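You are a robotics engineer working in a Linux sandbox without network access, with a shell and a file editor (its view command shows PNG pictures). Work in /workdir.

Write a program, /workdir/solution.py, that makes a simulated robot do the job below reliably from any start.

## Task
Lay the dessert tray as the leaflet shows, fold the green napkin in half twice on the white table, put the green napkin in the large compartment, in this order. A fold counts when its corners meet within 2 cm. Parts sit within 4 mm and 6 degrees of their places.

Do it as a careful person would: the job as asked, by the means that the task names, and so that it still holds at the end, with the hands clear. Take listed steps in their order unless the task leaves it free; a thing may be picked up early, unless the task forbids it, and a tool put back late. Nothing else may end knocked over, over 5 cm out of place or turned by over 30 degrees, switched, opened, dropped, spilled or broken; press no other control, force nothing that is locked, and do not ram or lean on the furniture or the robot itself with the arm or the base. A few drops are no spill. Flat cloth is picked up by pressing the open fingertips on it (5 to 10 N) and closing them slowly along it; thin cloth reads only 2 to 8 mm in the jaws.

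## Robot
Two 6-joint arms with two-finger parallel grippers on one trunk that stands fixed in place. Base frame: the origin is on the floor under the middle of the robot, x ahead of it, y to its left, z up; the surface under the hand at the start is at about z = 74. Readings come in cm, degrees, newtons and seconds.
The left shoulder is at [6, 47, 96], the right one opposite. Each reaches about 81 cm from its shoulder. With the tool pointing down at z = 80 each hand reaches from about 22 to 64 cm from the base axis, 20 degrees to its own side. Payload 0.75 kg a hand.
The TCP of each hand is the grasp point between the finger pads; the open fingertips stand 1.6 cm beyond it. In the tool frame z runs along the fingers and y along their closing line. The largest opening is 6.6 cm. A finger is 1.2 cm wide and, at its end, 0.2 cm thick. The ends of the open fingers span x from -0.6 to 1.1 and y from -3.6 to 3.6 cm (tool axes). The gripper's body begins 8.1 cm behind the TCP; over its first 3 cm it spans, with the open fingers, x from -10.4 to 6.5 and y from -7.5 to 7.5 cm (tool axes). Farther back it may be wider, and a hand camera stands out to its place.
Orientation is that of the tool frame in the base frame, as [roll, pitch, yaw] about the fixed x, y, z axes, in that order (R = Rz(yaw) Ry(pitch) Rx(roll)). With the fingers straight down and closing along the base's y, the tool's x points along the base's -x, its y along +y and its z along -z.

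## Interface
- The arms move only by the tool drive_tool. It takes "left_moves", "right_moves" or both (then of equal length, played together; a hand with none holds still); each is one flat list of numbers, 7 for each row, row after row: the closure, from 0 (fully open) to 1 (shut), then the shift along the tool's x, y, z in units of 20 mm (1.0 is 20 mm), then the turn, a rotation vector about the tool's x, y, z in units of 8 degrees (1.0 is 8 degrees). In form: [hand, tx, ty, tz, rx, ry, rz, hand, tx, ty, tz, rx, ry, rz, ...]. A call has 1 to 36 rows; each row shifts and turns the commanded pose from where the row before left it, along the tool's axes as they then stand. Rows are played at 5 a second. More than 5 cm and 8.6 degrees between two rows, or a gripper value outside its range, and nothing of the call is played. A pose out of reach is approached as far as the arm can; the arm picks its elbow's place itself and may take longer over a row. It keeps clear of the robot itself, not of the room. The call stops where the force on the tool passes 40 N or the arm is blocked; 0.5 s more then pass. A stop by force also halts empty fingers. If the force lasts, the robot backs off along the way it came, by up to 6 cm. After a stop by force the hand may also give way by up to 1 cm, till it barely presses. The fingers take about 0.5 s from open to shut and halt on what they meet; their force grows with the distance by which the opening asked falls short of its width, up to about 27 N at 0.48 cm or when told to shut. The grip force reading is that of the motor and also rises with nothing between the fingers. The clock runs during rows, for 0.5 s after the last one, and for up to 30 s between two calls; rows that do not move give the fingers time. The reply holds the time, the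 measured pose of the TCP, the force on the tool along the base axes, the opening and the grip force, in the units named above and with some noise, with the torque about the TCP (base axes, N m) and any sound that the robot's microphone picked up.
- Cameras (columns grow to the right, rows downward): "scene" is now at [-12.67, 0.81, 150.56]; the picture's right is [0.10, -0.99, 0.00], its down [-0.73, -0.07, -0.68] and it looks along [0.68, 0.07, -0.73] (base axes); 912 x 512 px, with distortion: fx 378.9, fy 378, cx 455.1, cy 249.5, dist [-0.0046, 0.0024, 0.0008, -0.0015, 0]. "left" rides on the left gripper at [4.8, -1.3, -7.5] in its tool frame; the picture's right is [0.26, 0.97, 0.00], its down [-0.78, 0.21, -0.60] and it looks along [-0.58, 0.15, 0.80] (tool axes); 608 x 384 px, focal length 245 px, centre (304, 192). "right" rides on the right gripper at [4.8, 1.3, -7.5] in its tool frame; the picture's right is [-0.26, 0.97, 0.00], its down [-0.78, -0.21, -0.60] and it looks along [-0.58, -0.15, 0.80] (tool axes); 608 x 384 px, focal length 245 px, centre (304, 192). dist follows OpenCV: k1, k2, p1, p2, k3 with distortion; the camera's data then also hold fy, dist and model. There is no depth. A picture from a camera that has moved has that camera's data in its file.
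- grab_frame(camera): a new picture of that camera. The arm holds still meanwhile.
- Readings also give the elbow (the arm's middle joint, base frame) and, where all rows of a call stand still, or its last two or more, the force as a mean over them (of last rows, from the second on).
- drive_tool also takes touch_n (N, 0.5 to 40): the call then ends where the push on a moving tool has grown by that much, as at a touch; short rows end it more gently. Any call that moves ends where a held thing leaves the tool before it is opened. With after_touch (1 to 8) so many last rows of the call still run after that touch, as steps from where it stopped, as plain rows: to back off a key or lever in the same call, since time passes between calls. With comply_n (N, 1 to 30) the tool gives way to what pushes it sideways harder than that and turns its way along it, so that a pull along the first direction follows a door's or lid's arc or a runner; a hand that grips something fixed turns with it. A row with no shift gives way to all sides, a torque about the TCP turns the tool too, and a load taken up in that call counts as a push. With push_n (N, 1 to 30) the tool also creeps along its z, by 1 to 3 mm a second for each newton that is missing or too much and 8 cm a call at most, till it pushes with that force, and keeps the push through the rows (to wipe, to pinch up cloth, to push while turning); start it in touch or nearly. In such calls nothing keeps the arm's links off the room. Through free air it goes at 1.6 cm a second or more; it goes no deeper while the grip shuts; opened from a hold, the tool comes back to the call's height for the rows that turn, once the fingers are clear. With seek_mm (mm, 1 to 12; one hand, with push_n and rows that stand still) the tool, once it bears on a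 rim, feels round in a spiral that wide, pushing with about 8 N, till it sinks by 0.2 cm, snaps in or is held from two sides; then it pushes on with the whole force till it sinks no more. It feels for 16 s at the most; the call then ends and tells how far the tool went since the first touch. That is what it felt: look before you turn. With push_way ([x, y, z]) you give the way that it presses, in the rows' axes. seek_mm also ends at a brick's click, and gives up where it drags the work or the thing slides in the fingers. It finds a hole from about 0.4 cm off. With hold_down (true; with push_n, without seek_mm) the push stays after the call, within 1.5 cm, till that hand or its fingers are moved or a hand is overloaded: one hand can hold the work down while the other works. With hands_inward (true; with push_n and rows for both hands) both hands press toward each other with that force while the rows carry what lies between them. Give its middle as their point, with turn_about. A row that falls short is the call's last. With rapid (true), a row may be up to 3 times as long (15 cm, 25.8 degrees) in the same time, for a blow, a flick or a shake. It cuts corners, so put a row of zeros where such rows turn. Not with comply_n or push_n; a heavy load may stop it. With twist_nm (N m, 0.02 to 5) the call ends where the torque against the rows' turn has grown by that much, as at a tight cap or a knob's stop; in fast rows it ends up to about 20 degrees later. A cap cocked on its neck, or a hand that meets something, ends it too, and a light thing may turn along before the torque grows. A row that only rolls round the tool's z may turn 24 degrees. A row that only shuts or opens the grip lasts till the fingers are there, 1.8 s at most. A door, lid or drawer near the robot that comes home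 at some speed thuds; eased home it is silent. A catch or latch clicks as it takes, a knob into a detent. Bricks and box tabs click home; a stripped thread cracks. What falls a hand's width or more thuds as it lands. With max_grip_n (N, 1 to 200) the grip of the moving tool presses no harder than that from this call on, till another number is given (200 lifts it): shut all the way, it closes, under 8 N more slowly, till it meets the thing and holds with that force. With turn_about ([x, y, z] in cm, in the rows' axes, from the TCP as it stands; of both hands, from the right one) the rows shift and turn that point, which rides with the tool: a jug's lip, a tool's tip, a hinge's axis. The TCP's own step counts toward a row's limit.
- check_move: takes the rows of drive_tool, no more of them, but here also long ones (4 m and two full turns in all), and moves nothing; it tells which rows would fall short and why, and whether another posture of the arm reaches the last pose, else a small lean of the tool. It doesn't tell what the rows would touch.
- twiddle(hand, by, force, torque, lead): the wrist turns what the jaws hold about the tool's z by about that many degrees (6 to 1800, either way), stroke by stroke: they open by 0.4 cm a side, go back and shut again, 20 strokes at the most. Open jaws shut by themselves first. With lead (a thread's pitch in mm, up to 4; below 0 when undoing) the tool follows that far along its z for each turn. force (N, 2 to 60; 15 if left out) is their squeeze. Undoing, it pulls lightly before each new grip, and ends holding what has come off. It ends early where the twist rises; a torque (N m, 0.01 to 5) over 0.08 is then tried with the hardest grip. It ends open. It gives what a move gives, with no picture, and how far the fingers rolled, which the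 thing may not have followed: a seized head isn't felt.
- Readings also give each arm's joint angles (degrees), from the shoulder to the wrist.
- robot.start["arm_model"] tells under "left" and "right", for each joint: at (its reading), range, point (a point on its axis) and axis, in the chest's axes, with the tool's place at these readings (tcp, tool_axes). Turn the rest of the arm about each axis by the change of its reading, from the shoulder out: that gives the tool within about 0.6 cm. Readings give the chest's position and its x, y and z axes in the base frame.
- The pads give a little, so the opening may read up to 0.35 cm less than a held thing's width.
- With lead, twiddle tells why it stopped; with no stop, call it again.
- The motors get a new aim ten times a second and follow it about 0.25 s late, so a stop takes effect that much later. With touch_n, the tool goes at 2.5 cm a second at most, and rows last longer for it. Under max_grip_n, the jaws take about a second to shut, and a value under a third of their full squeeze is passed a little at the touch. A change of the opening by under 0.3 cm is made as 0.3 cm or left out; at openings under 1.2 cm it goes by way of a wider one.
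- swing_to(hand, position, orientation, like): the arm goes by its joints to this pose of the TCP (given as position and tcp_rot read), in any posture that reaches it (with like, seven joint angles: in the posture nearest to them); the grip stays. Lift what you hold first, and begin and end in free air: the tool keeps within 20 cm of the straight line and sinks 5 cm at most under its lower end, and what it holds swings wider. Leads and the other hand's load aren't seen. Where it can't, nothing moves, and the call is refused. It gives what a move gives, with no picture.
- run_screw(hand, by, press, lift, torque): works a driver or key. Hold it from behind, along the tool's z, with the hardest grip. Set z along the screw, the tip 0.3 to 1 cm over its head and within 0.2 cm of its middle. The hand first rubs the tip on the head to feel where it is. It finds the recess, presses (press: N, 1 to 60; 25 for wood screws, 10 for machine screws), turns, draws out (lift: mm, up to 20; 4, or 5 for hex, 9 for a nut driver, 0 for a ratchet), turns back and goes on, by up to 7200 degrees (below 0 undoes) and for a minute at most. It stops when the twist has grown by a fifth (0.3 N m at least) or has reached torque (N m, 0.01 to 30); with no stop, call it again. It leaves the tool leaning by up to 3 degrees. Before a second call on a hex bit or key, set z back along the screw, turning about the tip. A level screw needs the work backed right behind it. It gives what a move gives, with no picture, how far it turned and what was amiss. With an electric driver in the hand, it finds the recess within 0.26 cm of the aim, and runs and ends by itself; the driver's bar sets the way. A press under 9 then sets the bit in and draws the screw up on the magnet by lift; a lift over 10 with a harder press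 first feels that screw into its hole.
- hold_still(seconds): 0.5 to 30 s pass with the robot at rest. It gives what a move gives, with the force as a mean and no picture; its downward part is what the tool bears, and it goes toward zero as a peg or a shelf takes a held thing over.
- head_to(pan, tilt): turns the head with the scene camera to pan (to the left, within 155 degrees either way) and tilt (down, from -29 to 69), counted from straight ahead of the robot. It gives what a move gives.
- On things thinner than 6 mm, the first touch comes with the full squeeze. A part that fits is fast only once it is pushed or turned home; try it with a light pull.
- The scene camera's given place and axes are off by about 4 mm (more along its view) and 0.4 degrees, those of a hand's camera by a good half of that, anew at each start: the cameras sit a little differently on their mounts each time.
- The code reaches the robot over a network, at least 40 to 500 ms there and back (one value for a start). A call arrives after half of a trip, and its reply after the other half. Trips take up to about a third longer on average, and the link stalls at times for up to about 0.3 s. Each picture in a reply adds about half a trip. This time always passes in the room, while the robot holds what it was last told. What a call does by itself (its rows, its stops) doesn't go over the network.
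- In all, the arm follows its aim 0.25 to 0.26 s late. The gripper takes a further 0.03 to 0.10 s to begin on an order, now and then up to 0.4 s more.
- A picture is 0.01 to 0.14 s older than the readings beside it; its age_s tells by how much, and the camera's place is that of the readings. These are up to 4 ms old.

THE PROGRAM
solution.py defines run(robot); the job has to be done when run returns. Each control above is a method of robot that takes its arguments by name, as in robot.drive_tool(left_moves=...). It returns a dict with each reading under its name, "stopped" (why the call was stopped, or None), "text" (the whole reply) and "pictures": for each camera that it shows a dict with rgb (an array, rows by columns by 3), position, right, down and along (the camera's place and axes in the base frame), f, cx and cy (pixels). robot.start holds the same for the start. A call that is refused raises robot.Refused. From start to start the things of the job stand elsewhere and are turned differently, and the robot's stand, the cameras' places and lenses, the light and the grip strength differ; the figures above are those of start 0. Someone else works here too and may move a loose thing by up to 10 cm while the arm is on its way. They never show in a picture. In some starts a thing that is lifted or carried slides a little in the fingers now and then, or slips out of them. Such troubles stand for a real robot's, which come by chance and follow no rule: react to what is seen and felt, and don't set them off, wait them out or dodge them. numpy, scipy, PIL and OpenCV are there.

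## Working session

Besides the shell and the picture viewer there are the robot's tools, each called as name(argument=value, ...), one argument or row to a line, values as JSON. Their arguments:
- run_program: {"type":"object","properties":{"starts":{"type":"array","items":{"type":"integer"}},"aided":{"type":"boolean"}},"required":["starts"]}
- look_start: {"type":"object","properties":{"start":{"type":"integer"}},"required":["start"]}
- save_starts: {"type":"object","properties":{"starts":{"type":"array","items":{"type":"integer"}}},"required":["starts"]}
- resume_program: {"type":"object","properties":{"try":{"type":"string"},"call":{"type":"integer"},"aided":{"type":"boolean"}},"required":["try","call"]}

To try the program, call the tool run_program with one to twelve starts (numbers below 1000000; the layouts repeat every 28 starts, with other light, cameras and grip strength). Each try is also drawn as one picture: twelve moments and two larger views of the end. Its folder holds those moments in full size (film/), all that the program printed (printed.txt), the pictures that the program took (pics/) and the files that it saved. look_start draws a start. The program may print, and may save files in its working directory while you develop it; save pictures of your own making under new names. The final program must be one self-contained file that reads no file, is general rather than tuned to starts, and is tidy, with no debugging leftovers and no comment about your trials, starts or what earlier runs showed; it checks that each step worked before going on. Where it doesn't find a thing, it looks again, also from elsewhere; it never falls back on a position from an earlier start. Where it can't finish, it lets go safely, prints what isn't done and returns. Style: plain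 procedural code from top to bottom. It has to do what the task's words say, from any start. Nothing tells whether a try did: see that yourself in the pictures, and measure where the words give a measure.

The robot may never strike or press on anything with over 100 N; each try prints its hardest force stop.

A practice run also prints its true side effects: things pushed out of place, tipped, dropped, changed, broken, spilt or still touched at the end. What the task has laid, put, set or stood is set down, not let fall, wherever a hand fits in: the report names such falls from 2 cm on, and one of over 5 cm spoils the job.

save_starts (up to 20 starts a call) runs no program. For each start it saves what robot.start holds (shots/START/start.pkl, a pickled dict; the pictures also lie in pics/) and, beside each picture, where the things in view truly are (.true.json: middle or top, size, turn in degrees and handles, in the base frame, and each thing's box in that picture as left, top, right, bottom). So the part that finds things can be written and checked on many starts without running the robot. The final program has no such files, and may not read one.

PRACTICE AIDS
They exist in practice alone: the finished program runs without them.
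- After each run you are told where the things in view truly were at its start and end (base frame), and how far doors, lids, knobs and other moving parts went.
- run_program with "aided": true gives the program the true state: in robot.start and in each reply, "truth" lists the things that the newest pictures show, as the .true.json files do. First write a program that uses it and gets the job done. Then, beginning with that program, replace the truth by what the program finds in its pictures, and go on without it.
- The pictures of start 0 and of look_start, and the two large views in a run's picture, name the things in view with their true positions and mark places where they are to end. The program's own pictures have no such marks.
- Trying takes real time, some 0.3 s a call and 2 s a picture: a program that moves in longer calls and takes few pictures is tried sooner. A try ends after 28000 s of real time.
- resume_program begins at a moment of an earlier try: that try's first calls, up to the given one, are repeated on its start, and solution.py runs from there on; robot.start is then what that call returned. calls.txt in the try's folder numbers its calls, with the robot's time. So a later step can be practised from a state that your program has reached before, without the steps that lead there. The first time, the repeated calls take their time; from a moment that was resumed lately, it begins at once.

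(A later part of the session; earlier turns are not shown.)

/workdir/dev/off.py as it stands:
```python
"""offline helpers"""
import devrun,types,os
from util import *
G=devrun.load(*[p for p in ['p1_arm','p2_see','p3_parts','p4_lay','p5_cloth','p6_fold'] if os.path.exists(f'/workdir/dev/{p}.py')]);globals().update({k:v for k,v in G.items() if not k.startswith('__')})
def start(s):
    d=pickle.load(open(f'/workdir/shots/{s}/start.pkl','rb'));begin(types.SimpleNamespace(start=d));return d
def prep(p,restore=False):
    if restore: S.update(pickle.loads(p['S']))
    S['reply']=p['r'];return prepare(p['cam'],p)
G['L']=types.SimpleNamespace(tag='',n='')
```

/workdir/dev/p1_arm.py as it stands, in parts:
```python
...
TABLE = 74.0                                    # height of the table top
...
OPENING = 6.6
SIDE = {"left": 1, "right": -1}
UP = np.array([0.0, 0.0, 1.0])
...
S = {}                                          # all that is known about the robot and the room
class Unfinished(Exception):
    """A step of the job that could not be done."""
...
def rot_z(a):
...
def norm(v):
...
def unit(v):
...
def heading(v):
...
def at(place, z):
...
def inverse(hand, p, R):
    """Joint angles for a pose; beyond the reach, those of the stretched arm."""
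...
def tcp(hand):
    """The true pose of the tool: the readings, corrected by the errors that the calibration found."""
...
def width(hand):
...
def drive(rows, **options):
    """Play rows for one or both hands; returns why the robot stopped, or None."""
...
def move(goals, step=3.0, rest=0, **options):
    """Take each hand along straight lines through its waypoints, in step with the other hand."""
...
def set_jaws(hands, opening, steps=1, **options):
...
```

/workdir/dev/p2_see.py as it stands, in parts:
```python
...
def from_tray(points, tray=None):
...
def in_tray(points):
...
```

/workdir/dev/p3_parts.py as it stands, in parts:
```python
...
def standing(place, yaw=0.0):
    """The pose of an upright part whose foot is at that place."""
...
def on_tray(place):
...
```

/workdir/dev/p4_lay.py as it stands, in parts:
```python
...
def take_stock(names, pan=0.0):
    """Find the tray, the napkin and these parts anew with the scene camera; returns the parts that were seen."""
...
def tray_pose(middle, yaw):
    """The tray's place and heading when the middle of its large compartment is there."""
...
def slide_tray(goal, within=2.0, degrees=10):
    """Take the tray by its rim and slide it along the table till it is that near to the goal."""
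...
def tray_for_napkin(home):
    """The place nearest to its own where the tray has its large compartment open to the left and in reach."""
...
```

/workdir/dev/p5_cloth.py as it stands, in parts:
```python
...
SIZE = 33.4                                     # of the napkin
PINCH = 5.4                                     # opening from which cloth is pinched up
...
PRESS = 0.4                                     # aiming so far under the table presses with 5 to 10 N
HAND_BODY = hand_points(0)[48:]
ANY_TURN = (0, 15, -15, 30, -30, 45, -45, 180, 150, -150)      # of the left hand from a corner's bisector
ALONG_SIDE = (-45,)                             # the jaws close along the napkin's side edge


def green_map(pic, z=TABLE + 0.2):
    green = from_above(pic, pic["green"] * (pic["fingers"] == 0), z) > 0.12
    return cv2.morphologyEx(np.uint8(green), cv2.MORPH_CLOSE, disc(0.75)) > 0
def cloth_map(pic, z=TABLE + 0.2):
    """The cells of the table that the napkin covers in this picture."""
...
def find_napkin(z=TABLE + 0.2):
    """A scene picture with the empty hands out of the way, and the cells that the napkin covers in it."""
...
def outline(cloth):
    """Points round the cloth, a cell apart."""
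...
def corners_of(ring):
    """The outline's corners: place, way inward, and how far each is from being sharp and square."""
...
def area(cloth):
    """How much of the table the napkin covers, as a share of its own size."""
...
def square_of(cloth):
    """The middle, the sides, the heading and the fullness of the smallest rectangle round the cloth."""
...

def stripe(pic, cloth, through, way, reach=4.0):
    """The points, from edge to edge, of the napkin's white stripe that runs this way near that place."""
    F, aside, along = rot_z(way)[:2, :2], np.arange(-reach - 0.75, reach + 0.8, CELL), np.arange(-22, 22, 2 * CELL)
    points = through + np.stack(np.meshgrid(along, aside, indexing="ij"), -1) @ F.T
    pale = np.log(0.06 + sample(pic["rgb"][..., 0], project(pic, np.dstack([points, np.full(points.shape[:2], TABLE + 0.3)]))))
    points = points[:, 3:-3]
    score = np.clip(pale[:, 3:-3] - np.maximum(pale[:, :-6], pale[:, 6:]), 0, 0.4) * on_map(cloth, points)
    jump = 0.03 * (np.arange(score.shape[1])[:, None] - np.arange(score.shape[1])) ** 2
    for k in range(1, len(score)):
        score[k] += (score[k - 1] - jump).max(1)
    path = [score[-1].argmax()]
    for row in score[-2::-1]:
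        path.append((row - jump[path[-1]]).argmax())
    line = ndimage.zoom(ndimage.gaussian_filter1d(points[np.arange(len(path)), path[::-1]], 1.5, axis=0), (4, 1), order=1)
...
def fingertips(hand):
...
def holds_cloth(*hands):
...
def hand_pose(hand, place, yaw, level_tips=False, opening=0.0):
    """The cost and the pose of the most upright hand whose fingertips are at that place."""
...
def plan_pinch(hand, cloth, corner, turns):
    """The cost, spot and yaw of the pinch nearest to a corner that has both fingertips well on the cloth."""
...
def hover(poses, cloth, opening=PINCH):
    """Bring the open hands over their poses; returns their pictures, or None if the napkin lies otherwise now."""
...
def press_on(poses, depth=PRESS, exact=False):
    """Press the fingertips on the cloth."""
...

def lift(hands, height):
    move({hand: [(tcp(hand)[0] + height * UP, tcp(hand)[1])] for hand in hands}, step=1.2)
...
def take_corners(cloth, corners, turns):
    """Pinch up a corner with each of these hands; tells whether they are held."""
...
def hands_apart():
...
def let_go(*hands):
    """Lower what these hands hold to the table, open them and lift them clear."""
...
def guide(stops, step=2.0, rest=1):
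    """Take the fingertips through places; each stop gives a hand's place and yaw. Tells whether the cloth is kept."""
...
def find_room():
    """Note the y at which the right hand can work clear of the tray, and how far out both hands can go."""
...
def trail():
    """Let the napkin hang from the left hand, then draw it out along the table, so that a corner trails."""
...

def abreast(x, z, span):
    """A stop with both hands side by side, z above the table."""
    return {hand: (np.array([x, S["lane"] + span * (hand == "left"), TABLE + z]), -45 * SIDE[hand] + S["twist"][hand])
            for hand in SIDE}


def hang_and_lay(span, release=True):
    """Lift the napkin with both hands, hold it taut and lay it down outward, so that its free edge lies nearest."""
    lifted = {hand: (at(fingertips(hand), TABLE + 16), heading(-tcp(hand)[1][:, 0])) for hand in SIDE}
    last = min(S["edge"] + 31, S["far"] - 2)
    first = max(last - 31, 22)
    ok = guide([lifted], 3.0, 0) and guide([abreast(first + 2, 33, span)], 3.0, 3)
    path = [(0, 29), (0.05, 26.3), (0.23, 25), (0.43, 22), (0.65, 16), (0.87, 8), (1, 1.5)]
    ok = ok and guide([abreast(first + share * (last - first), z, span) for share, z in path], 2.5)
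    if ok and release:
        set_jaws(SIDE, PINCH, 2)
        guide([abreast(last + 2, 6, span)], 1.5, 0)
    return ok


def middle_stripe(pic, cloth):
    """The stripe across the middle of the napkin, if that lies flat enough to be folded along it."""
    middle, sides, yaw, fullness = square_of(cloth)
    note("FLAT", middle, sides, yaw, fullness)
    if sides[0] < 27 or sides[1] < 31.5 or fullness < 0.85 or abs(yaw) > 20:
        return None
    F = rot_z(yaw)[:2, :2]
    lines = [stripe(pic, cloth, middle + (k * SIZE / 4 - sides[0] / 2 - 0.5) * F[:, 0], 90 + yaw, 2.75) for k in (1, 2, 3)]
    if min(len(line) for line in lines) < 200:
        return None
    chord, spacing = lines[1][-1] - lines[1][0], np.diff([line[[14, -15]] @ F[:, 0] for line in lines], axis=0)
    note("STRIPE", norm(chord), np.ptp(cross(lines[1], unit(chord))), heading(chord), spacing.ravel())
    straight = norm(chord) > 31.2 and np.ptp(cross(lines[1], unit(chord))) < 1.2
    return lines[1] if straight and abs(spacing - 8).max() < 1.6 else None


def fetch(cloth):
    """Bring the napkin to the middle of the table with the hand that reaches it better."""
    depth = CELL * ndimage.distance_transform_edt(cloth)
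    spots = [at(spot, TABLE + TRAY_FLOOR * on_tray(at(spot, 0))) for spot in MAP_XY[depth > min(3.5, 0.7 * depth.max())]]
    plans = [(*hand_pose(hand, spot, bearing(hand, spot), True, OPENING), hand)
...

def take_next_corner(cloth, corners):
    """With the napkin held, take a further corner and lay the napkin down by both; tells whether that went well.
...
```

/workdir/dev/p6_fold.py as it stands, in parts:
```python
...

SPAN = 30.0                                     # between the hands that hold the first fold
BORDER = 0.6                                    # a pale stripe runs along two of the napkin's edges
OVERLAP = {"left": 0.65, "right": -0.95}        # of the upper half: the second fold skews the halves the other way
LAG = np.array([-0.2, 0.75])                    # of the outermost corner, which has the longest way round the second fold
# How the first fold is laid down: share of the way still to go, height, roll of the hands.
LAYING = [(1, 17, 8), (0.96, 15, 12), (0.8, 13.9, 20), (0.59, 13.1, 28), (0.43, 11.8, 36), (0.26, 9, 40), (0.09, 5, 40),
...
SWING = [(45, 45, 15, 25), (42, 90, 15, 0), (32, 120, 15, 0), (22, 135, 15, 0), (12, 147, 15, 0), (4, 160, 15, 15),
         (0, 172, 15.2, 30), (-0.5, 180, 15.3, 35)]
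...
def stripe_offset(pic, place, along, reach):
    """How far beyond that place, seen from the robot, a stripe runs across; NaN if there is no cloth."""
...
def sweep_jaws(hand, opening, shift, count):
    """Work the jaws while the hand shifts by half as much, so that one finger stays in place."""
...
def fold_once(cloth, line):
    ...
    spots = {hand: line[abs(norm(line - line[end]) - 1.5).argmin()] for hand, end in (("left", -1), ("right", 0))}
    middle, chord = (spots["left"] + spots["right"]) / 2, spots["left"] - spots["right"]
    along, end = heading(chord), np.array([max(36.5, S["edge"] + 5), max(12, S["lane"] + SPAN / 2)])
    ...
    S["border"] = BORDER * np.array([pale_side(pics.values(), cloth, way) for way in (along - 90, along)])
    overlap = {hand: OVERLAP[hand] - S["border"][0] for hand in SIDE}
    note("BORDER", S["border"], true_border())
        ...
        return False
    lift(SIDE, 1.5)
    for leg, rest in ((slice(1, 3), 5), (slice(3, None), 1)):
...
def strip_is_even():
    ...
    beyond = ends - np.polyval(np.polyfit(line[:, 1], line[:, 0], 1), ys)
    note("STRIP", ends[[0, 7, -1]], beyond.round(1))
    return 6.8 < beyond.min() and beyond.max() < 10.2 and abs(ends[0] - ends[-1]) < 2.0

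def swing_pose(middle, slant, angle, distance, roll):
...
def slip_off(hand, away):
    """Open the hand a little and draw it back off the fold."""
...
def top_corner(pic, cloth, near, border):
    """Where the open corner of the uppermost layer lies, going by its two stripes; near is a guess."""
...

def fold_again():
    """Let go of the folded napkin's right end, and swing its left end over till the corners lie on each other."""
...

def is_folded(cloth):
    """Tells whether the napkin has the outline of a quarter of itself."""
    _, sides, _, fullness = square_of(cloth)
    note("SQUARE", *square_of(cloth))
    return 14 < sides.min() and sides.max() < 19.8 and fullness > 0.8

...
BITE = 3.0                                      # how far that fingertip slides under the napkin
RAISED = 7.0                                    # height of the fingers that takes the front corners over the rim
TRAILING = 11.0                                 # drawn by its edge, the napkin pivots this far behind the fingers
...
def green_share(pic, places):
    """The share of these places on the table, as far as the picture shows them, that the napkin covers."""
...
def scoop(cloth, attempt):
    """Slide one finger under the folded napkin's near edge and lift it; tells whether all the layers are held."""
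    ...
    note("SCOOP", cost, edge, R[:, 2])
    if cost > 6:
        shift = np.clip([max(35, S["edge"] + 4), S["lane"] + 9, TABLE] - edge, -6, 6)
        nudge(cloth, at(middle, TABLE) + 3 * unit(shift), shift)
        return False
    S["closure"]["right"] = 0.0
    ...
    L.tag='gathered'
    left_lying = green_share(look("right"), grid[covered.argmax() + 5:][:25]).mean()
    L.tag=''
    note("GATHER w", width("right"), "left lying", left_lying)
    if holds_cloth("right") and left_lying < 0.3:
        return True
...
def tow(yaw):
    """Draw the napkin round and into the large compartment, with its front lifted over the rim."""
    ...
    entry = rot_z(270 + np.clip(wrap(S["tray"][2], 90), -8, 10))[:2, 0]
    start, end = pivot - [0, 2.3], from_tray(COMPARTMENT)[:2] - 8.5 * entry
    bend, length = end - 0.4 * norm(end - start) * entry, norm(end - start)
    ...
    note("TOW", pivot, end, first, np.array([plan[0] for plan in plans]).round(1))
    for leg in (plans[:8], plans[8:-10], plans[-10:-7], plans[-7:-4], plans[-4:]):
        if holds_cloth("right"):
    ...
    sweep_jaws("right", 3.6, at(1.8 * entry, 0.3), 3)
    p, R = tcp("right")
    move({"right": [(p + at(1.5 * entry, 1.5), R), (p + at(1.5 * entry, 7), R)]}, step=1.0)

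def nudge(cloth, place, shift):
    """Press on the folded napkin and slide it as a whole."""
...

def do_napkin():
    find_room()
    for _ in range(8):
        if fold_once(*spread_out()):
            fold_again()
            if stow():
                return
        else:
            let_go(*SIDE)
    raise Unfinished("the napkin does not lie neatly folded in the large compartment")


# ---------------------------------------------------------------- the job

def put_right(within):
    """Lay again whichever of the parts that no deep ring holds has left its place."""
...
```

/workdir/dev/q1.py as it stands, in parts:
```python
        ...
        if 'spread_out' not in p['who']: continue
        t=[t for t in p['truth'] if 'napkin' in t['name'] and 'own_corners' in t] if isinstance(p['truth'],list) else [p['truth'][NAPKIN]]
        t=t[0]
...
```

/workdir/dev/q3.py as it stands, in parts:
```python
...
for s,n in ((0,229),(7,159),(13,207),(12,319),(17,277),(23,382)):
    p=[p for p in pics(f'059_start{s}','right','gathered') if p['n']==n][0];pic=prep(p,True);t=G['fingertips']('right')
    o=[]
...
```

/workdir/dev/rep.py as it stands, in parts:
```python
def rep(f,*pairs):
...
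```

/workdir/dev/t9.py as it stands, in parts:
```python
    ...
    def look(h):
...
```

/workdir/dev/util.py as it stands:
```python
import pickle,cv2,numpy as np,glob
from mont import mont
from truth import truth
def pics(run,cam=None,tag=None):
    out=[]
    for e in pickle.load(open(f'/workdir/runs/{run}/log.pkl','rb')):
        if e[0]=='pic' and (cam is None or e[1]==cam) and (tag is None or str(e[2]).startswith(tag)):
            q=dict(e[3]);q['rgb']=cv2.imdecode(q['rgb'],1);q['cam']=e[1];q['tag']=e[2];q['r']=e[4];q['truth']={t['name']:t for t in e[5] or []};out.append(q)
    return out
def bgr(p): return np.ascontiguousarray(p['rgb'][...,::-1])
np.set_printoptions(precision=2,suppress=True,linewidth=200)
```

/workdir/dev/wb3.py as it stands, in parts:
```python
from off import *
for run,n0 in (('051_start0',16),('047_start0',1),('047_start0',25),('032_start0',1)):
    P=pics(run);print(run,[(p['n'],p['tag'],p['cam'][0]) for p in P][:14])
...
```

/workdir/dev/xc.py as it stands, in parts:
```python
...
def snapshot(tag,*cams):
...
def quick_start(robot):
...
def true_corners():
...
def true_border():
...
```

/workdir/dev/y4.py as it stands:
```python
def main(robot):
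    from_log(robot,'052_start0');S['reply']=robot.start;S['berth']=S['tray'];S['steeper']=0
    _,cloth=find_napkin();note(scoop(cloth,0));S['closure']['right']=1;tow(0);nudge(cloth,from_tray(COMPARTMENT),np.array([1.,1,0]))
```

```bash
cd /workdir/dev; mkdir -p bak/1900; cp p?_*.py bak/1900; cat rep.py; cat > e1.py <<'E'
from rep import rep
rep('p5_cloth.py',
'''def stripe(pic''','''def sharp_corner(cloth, signs):
    """Where the two edges beside this corner of the cloth would meet, and how far its tip is from there."""
    middle, sides, yaw, _ = square_of(cloth)
    F = rot_z(yaw)[:2, :2]
    inward = sides / 2 - (outline(cloth) - middle) @ F * signs
    edges = [inward[(abs(inward[:, 1 - k] - 5.5) < 2.5) & (inward[:, k] < 6), k] for k in (0, 1)]
    meeting = np.array([np.median(edge) if len(edge) else 6.0 for edge in edges])
    return middle + F @ ((sides / 2 - meeting) * signs), norm(inward[inward.sum(1).argmin()] - meeting - 0.2)


def flaw(cloth):
    """By how many cm the outline falls short of that of the flat napkin."""
    _, sides, yaw, fullness = square_of(cloth)
    corners, blunt = zip(*[sharp_corner(cloth, signs) for signs in ((1, 1), (1, -1), (-1, -1), (-1, 1))])
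    lengths = norm(corners - np.roll(corners, 1, 0))
    note("FLAT", sides, yaw, fullness, lengths, np.array(blunt))
    return max(*blunt, SIZE - 1.2 - lengths.min(), 20 * (0.93 - fullness), abs(yaw) / 15)


def stripe(pic''',
('def abreast','def fetch'),'''def abreast(x, z, span):
    """A stop with both hands side by side, z above the table."""
    return {hand: (np.array([x, S["lane"] + span * (hand == "left"), TABLE + z]), -45 * SIDE[hand] + S["twist"][hand], z < 1)
            for hand in SIDE}


def hang(x, span):
    """Lift the napkin with both hands till it hangs free."""
    lifted = {hand: (at(fingertips(hand), TABLE + 16), heading(-tcp(hand)[1][:, 0])) for hand in SIDE}
    return guide([lifted], 3.0, 0) and guide([abreast(x, 33, span)], 3.0, 3)


def lay_outward(widest, release=True):
    """Pull the hanging napkin taut and lay it down so that its free edge lies nearest."""
    last = min(S["edge"] + 31, S["far"] - 2)
    first, span = max(last - 31, 22), np.clip(hands_apart() + 2, 21, widest)
    if not hang(first + 2, span):
        return False
    if span < widest - 1:
        p, R = tcp("left")
        taut = move({"left": [(p + [0, widest - span, 0], R)]}, step=0.5, touch_n=9)
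        note("STRETCH", span, hands_apart(), widest, bool(taut), S["reply"]["left_force"][1], S["reply"]["right_force"][1])
        span = max(span, hands_apart() - 0.7) if taut else widest
    kept = holds_cloth(*SIDE) and guide([abreast(first + share * (last - first), z, span) for share, z in DRAPE], 2.5)
    if kept and release:
        set_jaws(SIDE, PINCH, 2)
        guide([abreast(last + 2, 6, span)], 1.5, 0)
    return kept


def lay_inward():
    """Lay the napkin down toward the robot, then open the pinches on the table and smooth the held edge out."""
    first, last = min(S["edge"] + 36, S["far"] + 1), S["edge"] + 9.7
    stops = [(first + share * (last - first), max(z, 4.5)) for share, z in DRAPE]
    stops += [(last + 0.3, 2.8), (last + 1.0, 1.5), (last + 2.3, 0.6), (last + 2.8, -PRESS)]
    if not (hang(first - 2, SPAN) and guide([abreast(x, z, SPAN) for x, z in stops], 2.5)):
        return False
    snapshot('inward', 'left')
    sweep_jaws(SIDE, PINCH, np.array([-7.0, 0, 0]), 9)
    note("SMOOTH", S["reply"]["left_force"], S["reply"]["right_force"], fingertips("left"), fingertips("right"))
    lift(SIDE, 5)
    return True


''',
('def take_next_corner','THE_END'),'''def take_next_corner(cloth, corners, shortest):
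    """With the napkin held, take a further corner and lay the napkin down by both; tells whether that went well.

    The right hand takes the corner farthest from the left one; then the left hand changes to a corner next to that.
    """
    both = holds_cloth(*SIDE)
    hand, other, turns = ("left", "right", ALONG_SIDE) if both else ("right", "left", ANY_TURN)
    costs = []
    for corner in corners:
        far = norm(corner["place"] - fingertips(other)[:2])
        costs.append((abs(far - 28) if both else -far) / 2 + abs(corner["angle"] - 90) / 10 + 2 * corner["blunt"]
                     + plan_pinch(hand, cloth, corner, turns)[0] / 2 + 1000 * (far < (20 if both else shortest)))
    if not holds_cloth(other) or min(costs, default=100) >= 100 or area(cloth) > 0.52:
        return False
    if both:
        let_go(hand)
    return take_corners(cloth, {hand: corners[np.argmin(costs)]}, turns) and lay_outward(28.7 if both else 36, both)


def lay_afresh(cloth, inward):
    """Take the two nearest corners and lay the napkin down anew; tells whether that went well."""
    ring = outline(cloth)
    near = {hand: {"place": ring[(ring @ [1, -SIDE[hand]]).argmin()], "inward": unit(np.array([1, -SIDE[hand]]))}
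            for hand in SIDE}
    apart = norm(near["left"]["place"] - near["right"]["place"])
    if not 24 < apart < 36 or any(plan_pinch(hand, cloth, near[hand], ALONG_SIDE)[0] > 100 for hand in SIDE):
        return False
    S["laid inward"] = inward and apart > 31.3
    note("PASS", apart, S["laid inward"])
    if not (take_corners(cloth, near, ALONG_SIDE) and (lay_inward() if S["laid inward"] else lay_outward(SPAN))):
        let_go(*SIDE)
    return True


def take_tip(cloth, corners, away_from):
    """Take the napkin with the left hand by a tip far from that place, and trail it."""
    ring = outline(cloth)
    tips = corners + [{"place": p, "inward": unit(ring.mean(0) - p)} for p in ring[::20]]
    costs = [plan_pinch("left", cloth, tip, ANY_TURN)[0] - norm(tip["place"] - away_from) for tip in tips]
    if min(costs) > 100:
        fetch(cloth)
    elif not (take_corners(cloth, {"left": tips[np.argmin(costs)]}, ANY_TURN) and trail()):
        let_go("left")


def spread_out():
    """Open the napkin out till it lies flat; returns a picture of it and the cells that it covers."""
    passes, tolerance, last_hold = 0, 0.8, None
    while S["reply"]["t"] < S["time up"]:
        held = [hand for hand in SIDE if holds_cloth(hand)]
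        pic, cloth = find_napkin()
        corners = [corner for corner in corners_of(outline(cloth))
                   if all(norm(corner["place"] - fingertips(hand)[:2]) > 12 for hand in held)]
        note("STATE", S["reply"]["t"], held, area(cloth), [(c['place'].round().tolist(), int(c['angle'])) for c in corners])
        if held:
            went_well = take_next_corner(cloth, corners, 30 if last_hold is None else 24.5)
            last_hold = None if went_well or len(held) == 2 else fingertips(held[0])[:2]
            if not went_well:
                let_go(*SIDE)
        elif area(cloth) > 0.8 and flaw(cloth) < tolerance:
            return pic, cloth
        elif area(cloth) > OPEN_ENOUGH[passes] and lay_afresh(cloth, passes == 0 or not S["laid inward"]):
            passes, tolerance = passes + 1, min(tolerance + 0.2 * S["laid inward"], 1.8)
        else:
            passes = 0
            take_tip(cloth, corners, MAP_XY[cloth].mean(0) if last_hold is None else last_hold)
    raise Unfinished("the napkin could not be spread out")
''',
'''ALONG_SIDE = (-45,)                             # the jaws close along the napkin's side edge
''','''ALONG_SIDE = (-45,)                             # the jaws close along the napkin's side edge
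SPAN = 30.2                                     # between hands that hold the napkin at both sides
DRAPE = [(0, 29), (0.05, 26.3), (0.23, 25), (0.43, 22), (0.65, 16), (0.87, 8), (1, 1.5)]    # share of the way, height
OPEN_ENOUGH = (0.52, 0.64, 0.7, 0.7, 0.72, 0.72, 0.72, 2)      # share of the napkin that must show to lay it afresh
''',
'''def lift(hands''','''def sweep_jaws(hands, opening, shift, count):
    """Work the jaws while the hands shift."""
    closure, rows = 1 - opening / OPENING, {}
    for hand in hands:
        step = shift / count @ tcp(hand)[1] / 2
        rows[hand] = [np.r_[c, step, 0, 0, 0] for c in np.linspace(S["closure"][hand], closure, count + 1)[1:]]
        rows[hand] += [[closure, 0, 0, 0, 0, 0, 0]] * 2
        S["closure"][hand] = closure
    drive(rows)


def lift(hands''')
E
echo THE_END >> p5_cloth.py; python e1.py; sed -i '/^THE_END/d' p5_cloth.py; tail -5 p5_cloth.py
cat > q4.py <<'E'
from off import *
for r in ['051_start0','052_start0','058_start10']+[f'059_start{s}' for s in (13,7,12,0,17,23)]:
    P=pics(r,'scene');sq=[p for p in P if p['n']==pics(r,'scene','square')[0]['n']][0];k=P.index(sq) if 0 else [p['n'] for p in P].index(sq['n'])
    for p in (P[k-1],sq):
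        pic=prep(p,True);cloth=cloth_map(pic);C=np.array(p['truth'][NAPKIN]['own_corners'])
        E,b=sharp_corner(cloth,(1,-1));T=top_corner(pic,cloth,E,-S.get('border',np.array([-.6,-.6])))
        print(r,p['n'],'gap %.2f'%norm(C[:,None]-C).max(),'E',E,'blunt %.2f'%b,'E-T',E-T,'trueE',np.array([C[:,0].max(),C[:,1].min()]),square_of(cloth)[1],int(square_of(cloth)[2]))
    p=pics(r,'scene','strip')[0];pic=prep(p,True);cloth=cloth_map(pic);print('   strip',[np.r_[sharp_corner(cloth,s)] for s in((1,-1),(1,1))],square_of(cloth)[1])
E
python q4.py
```

```text
def rep(f,*pairs):
    s=open(f).read()
    for a,b in zip(pairs[::2],pairs[1::2]):
        if isinstance(a,tuple):
            i=s.index(a[0]);j=s.index(a[1],i+1) if a[1] else len(s);s=s[:i]+b+s[j:]
        else:
            assert a in s,a;s=s.replace(a,b)
    open(f,'w').write(s)
            passes, tolerance = passes + 1, min(tolerance + 0.2 * S["laid inward"], 1.8)
        else:
            passes = 0
            take_tip(cloth, corners, MAP_XY[cloth].mean(0) if last_hold is None else last_hold)
    raise Unfinished("the napkin could not be spread out")
051_start0 38 gap 33.10 E [49.84 -2.7 ] blunt 1.23 E-T [-1.17  1.45] trueE [50.9 -4.9] [13.86 32.32] 0
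051_start0 46 gap 2.79 E [47.62  4.69] blunt 5.61 E-T [nan nan] trueE [50.7 -5. ] [ 7.12 12.61] -2
   strip [array([49.84, -2.68,  1.22]), array([49.08, 28.23,  0.13])] [13.87 32.32]
052_start0 44 gap 1.17 E [49.33 -3.78] blunt 0.64 E-T [-0.57  0.4 ] trueE [50.5 -4.8] [13.13 16.72] 0
052_start0 48 gap 1.21 E [49.07  4.48] blunt 1.77 E-T [-2.62  2.7 ] trueE [50.5 -4.7] [6.55 9.25] -2
   strip [array([49.85, -2.44,  1.49]), array([48.87, 28.4 ,  0.21])] [13.44 32.6 ]
058_start10 595 gap 1.34 E [50.97 -2.93] blunt 1.56 E-T [-0.37  1.3 ] trueE [51.7 -4.7] [13.  16.5] 0
058_start10 599 gap 1.28 E [48.85  4.93] blunt 5.43 E-T [nan nan] trueE [51.6 -4.7] [ 6.21 12.07] -2
   strip [array([51.5 , -2.67,  1.59]), array([51.5 , 28.21,  0.49])] [15.   33.25]
059_start13 191 gap 1.14 E [49.7  -4.05] blunt 0.50 E-T [-0.37  0.17] trueE [50.3 -5.3] [15.79 16.41] -6
059_start13 195 gap 1.14 E [49.06  4.05] blunt 2.19 E-T [-1.67  3.3 ] trueE [50.3 -5.3] [ 9.93 10.61] -8
   strip [array([50.25, -2.78,  1.96]), array([50.98, 28.12,  0.44])] [16.   33.25]
059_start7 143 gap 3.08 E [49.65 -6.18] blunt 2.20 E-T [ 0.97 -1.9 ] trueE [49.9 -6.4] [14.6  18.11] -6
059_start7 147 gap 3.08 E [48.96 -4.08] blunt 0.83 E-T [nan nan] trueE [49.9 -6.4] [16.75  6.5 ] 0
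   strip [array([52.2 , -2.82,  1.24]), array([50.64, 27.97,  0.84])] [14.8  32.98]
059_start12 303 gap 2.67 E [50.13 -3.4 ] blunt 1.50 E-T [-0.64  0.54] trueE [50.7 -5.4] [14.91 16.63] -3
059_start12 307 gap 2.61 E [49.58  3.39] blunt 3.23 E-T [-2.01  1.95] trueE [50.7 -5.4] [ 8.73 11.81] -8
   strip [array([51.34, -2.8 ,  1.83]), array([51.19, 28.01,  0.53])] [14.59 33.01]
059_start0 213 gap 3.85 E [48.02 -4.47] blunt 2.10 E-T [-2.56 -0.61] trueE [51.6 -6.3] [13.05 17.76] -4
059_start0 217 gap 3.78 E [49.71  4.32] blunt 0.97 E-T [nan nan] trueE [50.9 -6.7] [6.62 8.67] -13
   strip [array([51.  , -2.3 ,  1.12]), array([50.97, 28.34,  1.08])] [14.75 33.75]
059_start17 261 gap 3.50 E [50.14 -3.92] blunt 0.58 E-T [ nan 0.52] trueE [49.8 -4.6] [16.13 16.23] -1
059_start17 265 gap 3.50 E [49.69  5.78] blunt 0.59 E-T [-1.47  3.3 ] trueE [49.8 -4.7] [9.37 6.31] -5
   strip [array([51.35, -3.49,  1.19]), array([50.93, 27.93,  0.51])] [14.61 33.07]
059_start23 366 gap 5.59 E [48.62 -5.28] blunt 0.25 E-T [  nan -0.04] trueE [49.6 -6.1] [15.49 17.23] -6
059_start23 370 gap 5.81 E [48.15  2.31] blunt 2.22 E-T [-2.16  2.2 ] trueE [49.  -6.3] [10.04 10.89] -8
   strip [array([49.67, -2.41,  2.06]), array([50.98, 27.18,  0.95])] [13.83 32.8 ]
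```

```bash
cd /workdir/dev; cat > q4.py <<'E'
from off import *
for r in ['052_start0','058_start10']+[f'059_start{s}' for s in (13,7,12,0,17,23)]:
    P=[p for p in pics(r,'scene') if 'fold_again>find' in p['who']][:4]
    for k,p in enumerate(P):
        pic=prep(p,True);cloth=cloth_map(pic);C=np.array(p['truth'][NAPKIN]['own_corners'])
        if k==0:
            C=C[C[:,1]<10];g=T=top_corner(pic,cloth,np.array([51,-4.7]),S['border']);x=sharp_corner(cloth,(1,-1))[1]
        else: T=top_corner(pic,cloth,g,-S['border']);x=0
        q=(MAP_XY[cloth]-T)*[1,-1];q=q[(q>-3.5).all(1)]
        if len(q): print(r,p['n'],'gap %.2f'%norm(C[:,None]-C).max(),'T-g',T-g,'out',q.max(0),'diag %.2f'%(q.sum(1).max()/1.41),S['border'],'%.1f'%x)
E
python q4.py
```

```text
052_start0 41 gap 0.62 T-g [0. 0.] out [-0.39 -0.5 ] diag -0.99 [-0.6 -0.6] 0.1
052_start0 44 gap 1.17 T-g [-0.45  0.38] out [0.06 0.63] diag -0.05 [-0.6 -0.6] 0.0
058_start10 590 gap 0.45 T-g [0. 0.] out [-0.22 -0.5 ] diag -0.69 [-0.6 -0.6] 0.4
058_start10 593 gap 1.24 T-g [-0.15  0.06] out [-0.07  0.06] diag -0.54 [-0.6 -0.6] 0.0
058_start10 595 gap 1.34 T-g [-0.58  0.49] out [0.1  0.24] diag -0.11 [-0.6 -0.6] 0.0
059_start13 186 gap 1.08 T-g [0. 0.] out [0.28 0.04] diag 0.22 [0.6 0.6] 0.4
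059_start13 189 gap 1.93 T-g [1.09 0.74] out [-0.07  0.28] diag -0.91 [0.6 0.6] 0.0
059_start13 191 gap 1.14 T-g [-0.2   0.29] out [-0.03  0.33] diag -0.14 [0.6 0.6] 0.0
059_start7 134 gap 1.08 T-g [0. 0.] out [ 0.04 -0.5 ] diag -1.04 [-0.6 -0.6] 1.0
059_start7 137 gap 2.62 T-g [ 0.15 -0.93] out [-0.62  1.57] diag -0.03 [-0.6 -0.6] 0.0
059_start7 139 gap 2.87 T-g [-0.74 -1.07] out [-0.48  1.42] diag -0.39 [-0.6 -0.6] 0.0
059_start7 141 gap 2.94 T-g [-0.49 -1.5 ] out [-0.98  0.99] diag -1.23 [-0.6 -0.6] 0.0
059_start12 298 gap 1.79 T-g [0. 0.] out [0.6  0.14] diag -0.71 [-0.6 -0.6] 1.0
059_start12 301 gap 2.74 T-g [ 0.69 -0.15] out [-0.09  0.73] diag 0.10 [-0.6 -0.6] 0.0
059_start12 303 gap 2.67 T-g [-0.09  0.33] out [0.2  0.97] diag -0.23 [-0.6 -0.6] 0.0
059_start0 206 gap 2.78 T-g [0. 0.] out [0.18 0.28] diag -0.56 [-0.6 -0.6] 1.1
059_start0 209 gap 3.97 T-g [0.39 0.93] out [-0.71  2.71] diag 1.07 [-0.6 -0.6] 0.0
059_start0 211 gap 3.89 T-g [-0.94  0.61] out [0.37 2.65] diag 1.26 [-0.6 -0.6] 0.0
059_start0 213 gap 3.85 T-g [-0.46  0.77] out [-0.11  2.8 ] diag 1.03 [-0.6 -0.6] 0.0
059_start17 256 gap 3.59 T-g [0. 0.] out [ 0.92 -0.16] diag 0.36 [-0.6  0.6] 0.7
059_start17 259 gap 3.94 T-g [1.02 0.68] out [-0.1   0.27] diag -0.23 [-0.6  0.6] 0.0
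059_start23 361 gap 4.56 T-g [0. 0.] out [0.97 0.19] diag -0.77 [ 0.6 -0.6] 1.8
059_start23 364 gap 7.50 T-g [2.7  0.77] out [ 0.02 -0.04] diag -0.55 [ 0.6 -0.6] 0.0
```

```bash
cd /workdir/dev; cat > e2.py <<'E'
from rep import rep
rep('p6_fold.py',
('SPAN = 30.0','BORDER = 0.6'),'',
('OVERLAP = {','# How the first'),'''LAG = np.array([-0.1, 0.5])                     # of the outermost corner, which has the longest way round the second fold
''',
('def sweep_jaws','    middle, chord = '),'''def pinched_evenly(hand, along):
    """Tells whether the stripes on both sides of the pinch are equally far from it."""
    L.tag='pinched'
    pic, tips, out = look(hand), fingertips(hand)[:2], rot_z(along - 90)[:2, 0]
    L.tag=''
    both = [stripe_offset(pic, tips + 6 * side * out, along, 2.75) for side in (1, -1)]
    note("EVEN", hand, np.array(both) + [6, -6], "w", width(hand))
    return abs(sum(both)) < 1.1


def fold_once(pic, cloth):
    """Lift the napkin by its middle stripe till the halves hang together, and lay them down on their side.

    Both hands keep hold of the fold, which ends nearest to the robot. Tells whether that went well.
    """
    line = stripe(pic, cloth, square_of(cloth)[0], 90 + square_of(cloth)[2], 2.75)
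    spots = {hand: line[abs(norm(line - line[end]) - 1.5).argmin()] for hand, end in (("left", -1), ("right", 0))}
''',
('    overlap = {hand','    lift(SIDE, 1.5)'),'''    note("BORDER", S["border"], true_border(), offsets)
    pinches = {hand: (poses[hand][0][0] + offsets[hand] * rot_z(along - 90)[:, 0], poses[hand][0][1]) for hand in SIDE}
    press_on(pinches, PRESS + 0.1, exact=True)
    if set_jaws(SIDE, 0, 6):
        set_jaws(SIDE, 0)
    move({hand: [(p + UP, R)] for hand, (p, R) in pinches.items()}, rest=1)
    if not (all([pinched_evenly(hand, along) for hand in SIDE]) and holds_cloth(*SIDE)):
        press_on(pinches)
        sweep_jaws(SIDE, PINCH + 0.6, np.zeros(3), 5)
        return False
''',
'''    note("STRIP", ends[[0, 7, -1]], beyond.round(1))
    return 6.8 < beyond.min() and beyond.max() < 10.2 and abs(ends[0] - ends[-1]) < 2.0''',
'''    note("STRIP", ends[[0, 7, -1]], beyond.round(1))
    return 6.6 < beyond.min() and beyond.max() < 10.0 and abs(ends[0] - ends[-1]) < 2.0''',
('def fold_again','def is_folded'),'''def fold_again(allowance):
    """Let go of the folded napkin's right end, and swing its left end over till the corners lie on each other.

    Tells whether they do; if not, the left hand keeps hold.
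    """
    middle = (fingertips("left") + fingertips("right"))[:2] / 2 - [2.2, 0]
    slip_off("right", [0, -22, 12])
    goal = top_corner(*find_napkin(), middle + [SIZE / 2, -SIZE / 2], S["border"]) + LAG
    note("GOAL", goal - LAG, true_corners())
    if np.isnan(goal).any():
        return False
    shift, first = np.array([-0.5, S["border"][1] + 0.4]), 0
    for swing in range(3):
        move({"left": [swing_pose(middle + shift * [min(k / 4, 1), min(k, 1)], *SWING[k])
                       for k in [*range(len(SWING) - 2, first, -1)] * bool(first) + [*range(first, len(SWING))]]}, step=1.5)
        pic, cloth = find_napkin()
        miss = goal - top_corner(pic, cloth, goal, -S["border"])
        beyond = (MAP_XY[cloth] - goal + miss) * [1, -1]
        peeping = beyond[(beyond > -3.5).all(1)].max(initial=0)         # of the layers below
        note("SWUNG", shift, "miss", miss, "peep", peeping, true_corners())
        if miss[1] > 0.9 and swing < 2:         # gone too far: the crease only rolls back when it is opened wide
            shift, first = shift + [0, min(miss[1], 1.5)], 1
        elif 0.75 < -miss @ [0.85, 0.5] < 4 and swing < 2:
            shift, first = shift + 0.6 * (miss - [0, 0.8 * miss[0]]), 3
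        else:
            break
    if not (holds_cloth("left") and abs(miss).max() < 1.25 + allowance and peeping < 0.9 + allowance):
        snapshot('square', 'left')
        return False
    slip_off("left", [0, 0, 8])
    snapshot('square', 'left', 'scene')
    return True


''',
'RAISED = 7.0 ','RAISED = 4.5 ',
'''    if cost > 6:
        shift = np.clip([max(35, S["edge"] + 4), S["lane"] + 9, TABLE] - edge, -6, 6)
        nudge(cloth, at(middle, TABLE) + 3 * unit(shift), shift)
        return False''','''    if cost > 6 or abs(yaw) > 20:
        nudge(cloth, at(middle, TABLE), np.clip([max(35, S["edge"] + 4), S["lane"] + 9, TABLE] - edge, -5, 5), -yaw)
        return False''',
'''    left_lying = green_share(look("right"), grid[covered.argmax() + 5:][:25]).mean()''',
'''    under = at(fingertips("right"), TABLE) - 1.8 * inward + np.linspace(-6.5, -4, 11)[:, None] * aside
    left_lying = green_share(look("right"), under)''',
'left_lying < 0.3','left_lying < 0.85',
'''from_tray(COMPARTMENT)[:2] - 8.5 * entry''','''from_tray(COMPARTMENT)[:2] - 7.3 * entry - [1.5, 0]''',
('    for leg in (plans[:8]','    p, R = tcp("right")'),'''    for leg in (plans[:8], plans[8:-10], plans[-10:]):
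        if holds_cloth("right"):
            move({"right": [pose for _, pose in leg]}, step=1.2, rest=1)
        snapshot('towed', 'right', 'scene')
    sweep_jaws(["right"], 3.6, at(1.8 * entry, 0.3), 3)
''',
('def nudge','def do_napkin'),'''def nudge(cloth, place, shift, turn=0.0):
    """Press on the folded napkin and slide and turn it as a whole; tells whether a hand got to it."""
    plans = []
    for hand, yaw in itertools.product(SIDE, range(0, 360, 30)):
        costs, poses = zip(*[hand_pose(hand, place + t * shift + 0.1 * UP, yaw + t * turn, True, OPENING)
                             for t in np.linspace(0, 1, 2 + int(abs(turn) / 20))])
        rolled = inverse(hand, *poses[-1])[5] - inverse(hand, *poses[0])[5]
        plans.append((max(costs) + 1000 * (abs(rolled) > 180), poses, hand))
    cost, poses, hand = min(plans, key=lambda plan: plan[0])
    note("NUDGE", cost, hand, place, shift, turn, heading(-poses[0][1][:, 0]))
    if cost >= 1000 or not hover({hand: poses[0]}, cloth, OPENING):
        return False
    move({hand: [(poses[0][0] + 1.2 * UP, poses[0][1]), *poses]}, step=0.6, rest=1)
    note("nudged f", S["reply"][hand + "_force"], fingertips(hand)[2])
    lift([hand], 4)
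    return True


def stow():
    """Bring the folded napkin into the large compartment; tells whether it lies there, still folded.

    It is first turned so that the round edge of the second fold, which wraps all the layers, faces the robot.
    """
    S["steeper"], turned, folded_size = 0, False, None
    for attempt in range(10):
        take_stock([])
        _, cloth = find_napkin()
        middle, sides, yaw, _ = square_of(cloth)
        folded_size = folded_size or sides.max()
        if not on_tray(at(middle, 0)):
            snapshot('ready')
            if not is_folded(cloth, folded_size):
                return False
            slide_tray(S["berth"], 3.0)
            find_room()
            if not turned:
                turned = nudge(cloth, at(middle, TABLE), np.zeros(3), 95 - yaw)
            elif scoop(cloth, attempt - 1):
                tow(yaw)
            continue
        _, cloth = find_napkin(TABLE + TRAY_FLOOR + 0.4)
        snapshot('stowed')
        points = in_tray(np.c_[MAP_XY[cloth], np.zeros(cloth.sum())])[:, :2] - COMPARTMENT[:2]
        note("INSIDE", points.min(0), points.max(0))
        if not is_folded(cloth, folded_size) or abs(points).max() < 10.6:
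            return is_folded(cloth, folded_size)
        off = rot_z(S["tray"][2]) @ at((points.min(0) + points.max(0)) / 2, 0)
        nudge(cloth, from_tray(COMPARTMENT) + off - 3 * unit(off), -off)
    raise Unfinished("the folded napkin could not be brought into the large compartment")


''',
'''def is_folded(cloth):
    """Tells whether the napkin has the outline of a quarter of itself."""''','''def is_folded(cloth, size):
    """Tells whether the napkin still has the outline of a square of that size."""''',
'''sides.max() < 19.8 and''','''sides.max() < min(size + 1.6, 19.8) and''',
('def do_napkin','# ---------------------------------------------------------------- the job'),'''def do_napkin():
    """Spread, fold and stow the napkin, beginning anew whenever a fold comes out crooked."""
    S["time up"], allowance = S["reply"]["t"] + PATIENCE, 0.0
    find_room()
    while True:
        if not fold_once(*spread_out()):
            shake_out()
        elif not fold_again(allowance):
            allowance = min(allowance + 0.15, 0.4)
            shake_out()
        elif stow():
            return


''',
'''def is_folded(''','''def shake_out():
    """Give up a crooked fold; if the left hand still has it, the napkin is trailed from there."""
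    S["twist"]["left"] = -45
    if holds_cloth(*SIDE):
        slip_off("right", [0, -22, 12])
    if not (holds_cloth("left") and trail()):
        let_go(*SIDE)


def is_folded(''')
rep('p5_cloth.py','''HAND_BODY =''','''PATIENCE = 1800                                 # seconds after which the napkin is not spread out again
HAND_BODY =''')
E
python e2.py; cat > y5.py <<'E'
def main(robot):
    print(time.strftime('%H:%M:%S'))
    if START>=28: return
    quick_start(robot);S['parts']={};take_stock([]);home=S['tray']
    S['parts']={n:standing(from_tray(PARTS[n]['place'])) for n in (GLASS,JUG)}
    S["berth"] = tray_for_napkin(home)
    unturned = tray_pose(from_tray(COMPARTMENT, S["berth"]), home[2])
    slide_tray(unturned);slide_tray(S["berth"], 3.0)
    set_jaws(SIDE, OPENING, max_grip_n=200)
    do_napkin();note('DONE')
E
MIN=40 python use.py y5; cat mock.py; sed -n '/^def way/,$p' p1_arm.py; sed -n '/^def travel/,/^def [a-su-z]/p' p4_lay.py
```

```text
ok ['p1_arm', 'p2_see', 'p3_parts', 'p4_lay', 'p5_cloth', 'p6_fold', 'xc', 'y5']
"""mock.py start run: dry run of the stub with kinematic arms and canned pictures"""
from off import *
import sys,os,itertools
from scipy.spatial.transform import Rotation
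s=int(sys.argv[1]);P=pics(sys.argv[2]);seq=[int(a) for a in sys.argv[3:]]
class Mock:
    Refused=RuntimeError
    def __init__(m):
        m.start=pickle.load(open(f'/workdir/shots/{s}/start.pkl','rb'));m.start['truth']=list(truth(s).values());m.r={k:v for k,v in m.start.items() if k!='pictures'};m.r['stopped']=None;m.k=0
    def drive_tool(m,**k):
        for h in SIDE:
            if h+'_moves' not in k: continue
            p=np.array(m.r[h+'_position']);R=Rotation.from_euler('xyz',m.r[h+'_tcp_rot'],degrees=True).as_matrix();rows=np.reshape(k[h+'_moves'],(-1,7));worst=99
            for row in rows: p=p+R@row[1:4]*2;R=R@rot_vec(row[4:]*8);worst=min(worst,ease(h,p,R))
            if worst<-6: print('  mock: ease',h,round(worst),p)
            m.r={**m.r,h+'_position':list(p),h+'_tcp_rot':list(Rotation.from_matrix(R).as_euler('xyz',degrees=True)),h+'_gripper_width':max(6.6*(1-row[0]),.2),'t':m.r['t']+len(rows)/5+.5}
        return m.r
    def head_to(m,**k): return m.r
    def hold_still(m,**k): return m.r
    def grab_frame(m,camera):
        c=[p for p in P if p['cam']==camera]
        if camera=='scene': p=min(c,key=lambda p:abs(p['n']-seq[min(m.k,len(seq)-1)]));m.k+=1
        else: p=min(c,key=lambda p:100*(p['tag']!='above')+abs(p['n']-seq[min(m.k-1,len(seq)-1)]-3)+0*norm(np.array(p['r'][camera+'_position'])-m.r[camera+'_position']))
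        return {**m.r,'pictures':{camera:p}}
os.makedirs(f'/tmp/m_start{s}',exist_ok=True);os.chdir(f'/tmp/m_start{s}');g={};exec(open('/workdir/solution.py').read(),g);g['run'](Mock());print(open('out.txt').read())
def way(hand, p, R, count=4):
    """Waypoints to a pose, along which the wrist rolls the way round that its joint allows."""
    p0, R0 = tcp(hand)
    roll0, roll1 = inverse(hand, p0, R0)[5], inverse(hand, p, R)[5]
    swing = turn_of((R0 @ rot_z(-roll0)).T @ R @ rot_z(-roll1))
    return [(p0 + t * (p - p0), R0 @ rot_z(-roll0) @ rot_vec(t * swing) @ rot_z(roll0 + t * (roll1 - roll0)))
            for t in np.arange(1, count + 1) / count]


def set_jaws(hands, opening, steps=1, **options):
    rows = {}
    for hand in hands:
        closures = np.linspace(S["closure"][hand], np.clip(1 - opening / OPENING, 0, 1), steps + 1)[1:]
        rows[hand] = [[c, 0, 0, 0, 0, 0, 0] for c in closures]
        S["closure"][hand] = closures[-1]
    return drive(rows, **options)


def park(*hands):
    """Lift the hands and take them to their own sides, out of the scene camera's view of the work."""
    for attempt in range(5):
        goals = {}
        for hand in hands:
            p, R = tcp(hand)
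            home, aside = np.array([27.0, 67.0 * SIDE[hand], 100.0]), p + attempt * np.array([0, 4 * SIDE[hand], 0])
            if norm(p - home) > 3:
                goals[hand] = [(at(q, max(q[2], 95.0)), Q) for q, Q in [(aside, R)] + way(hand, home, tool_axes(0))]
        if not goals or not move(goals, step=4.0):
            return
    raise Unfinished("an arm is blocked")
def travel(goals, over=TABLE + 12, alone=True):
    """Take empty hands to their poses above all that stands on the table; the other hand makes way."""
    park(*[hand for hand in SIDE if alone and hand not in goals])
    routes = {}
    for hand, (p, R) in goals.items():
        p0, R0 = tcp(hand)
        height = over if norm(p - p0) > 2 or norm(turn_of(R0.T @ R)) > 10 else 0
        routes[hand] = [within_reach(hand, at(q, max(q[2], height)), Q) if height else (q, Q)
                        for q, Q in [(p0, R0)] + way(hand, p, R)] + [(p, R)]
    for _ in range(3):
        if not move(routes, step=3.5, rest=1) or all(norm(tcp(hand)[0] - goals[hand][0]) < 1.5 for hand in goals):
            return
        routes = {hand: way(hand, *routes[hand][-2]) + routes[hand][-1:] for hand in routes}
    raise Unfinished("an arm is blocked")


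# ---------------------------------------------------------------- looking round

def napkin_mask(pic):
```

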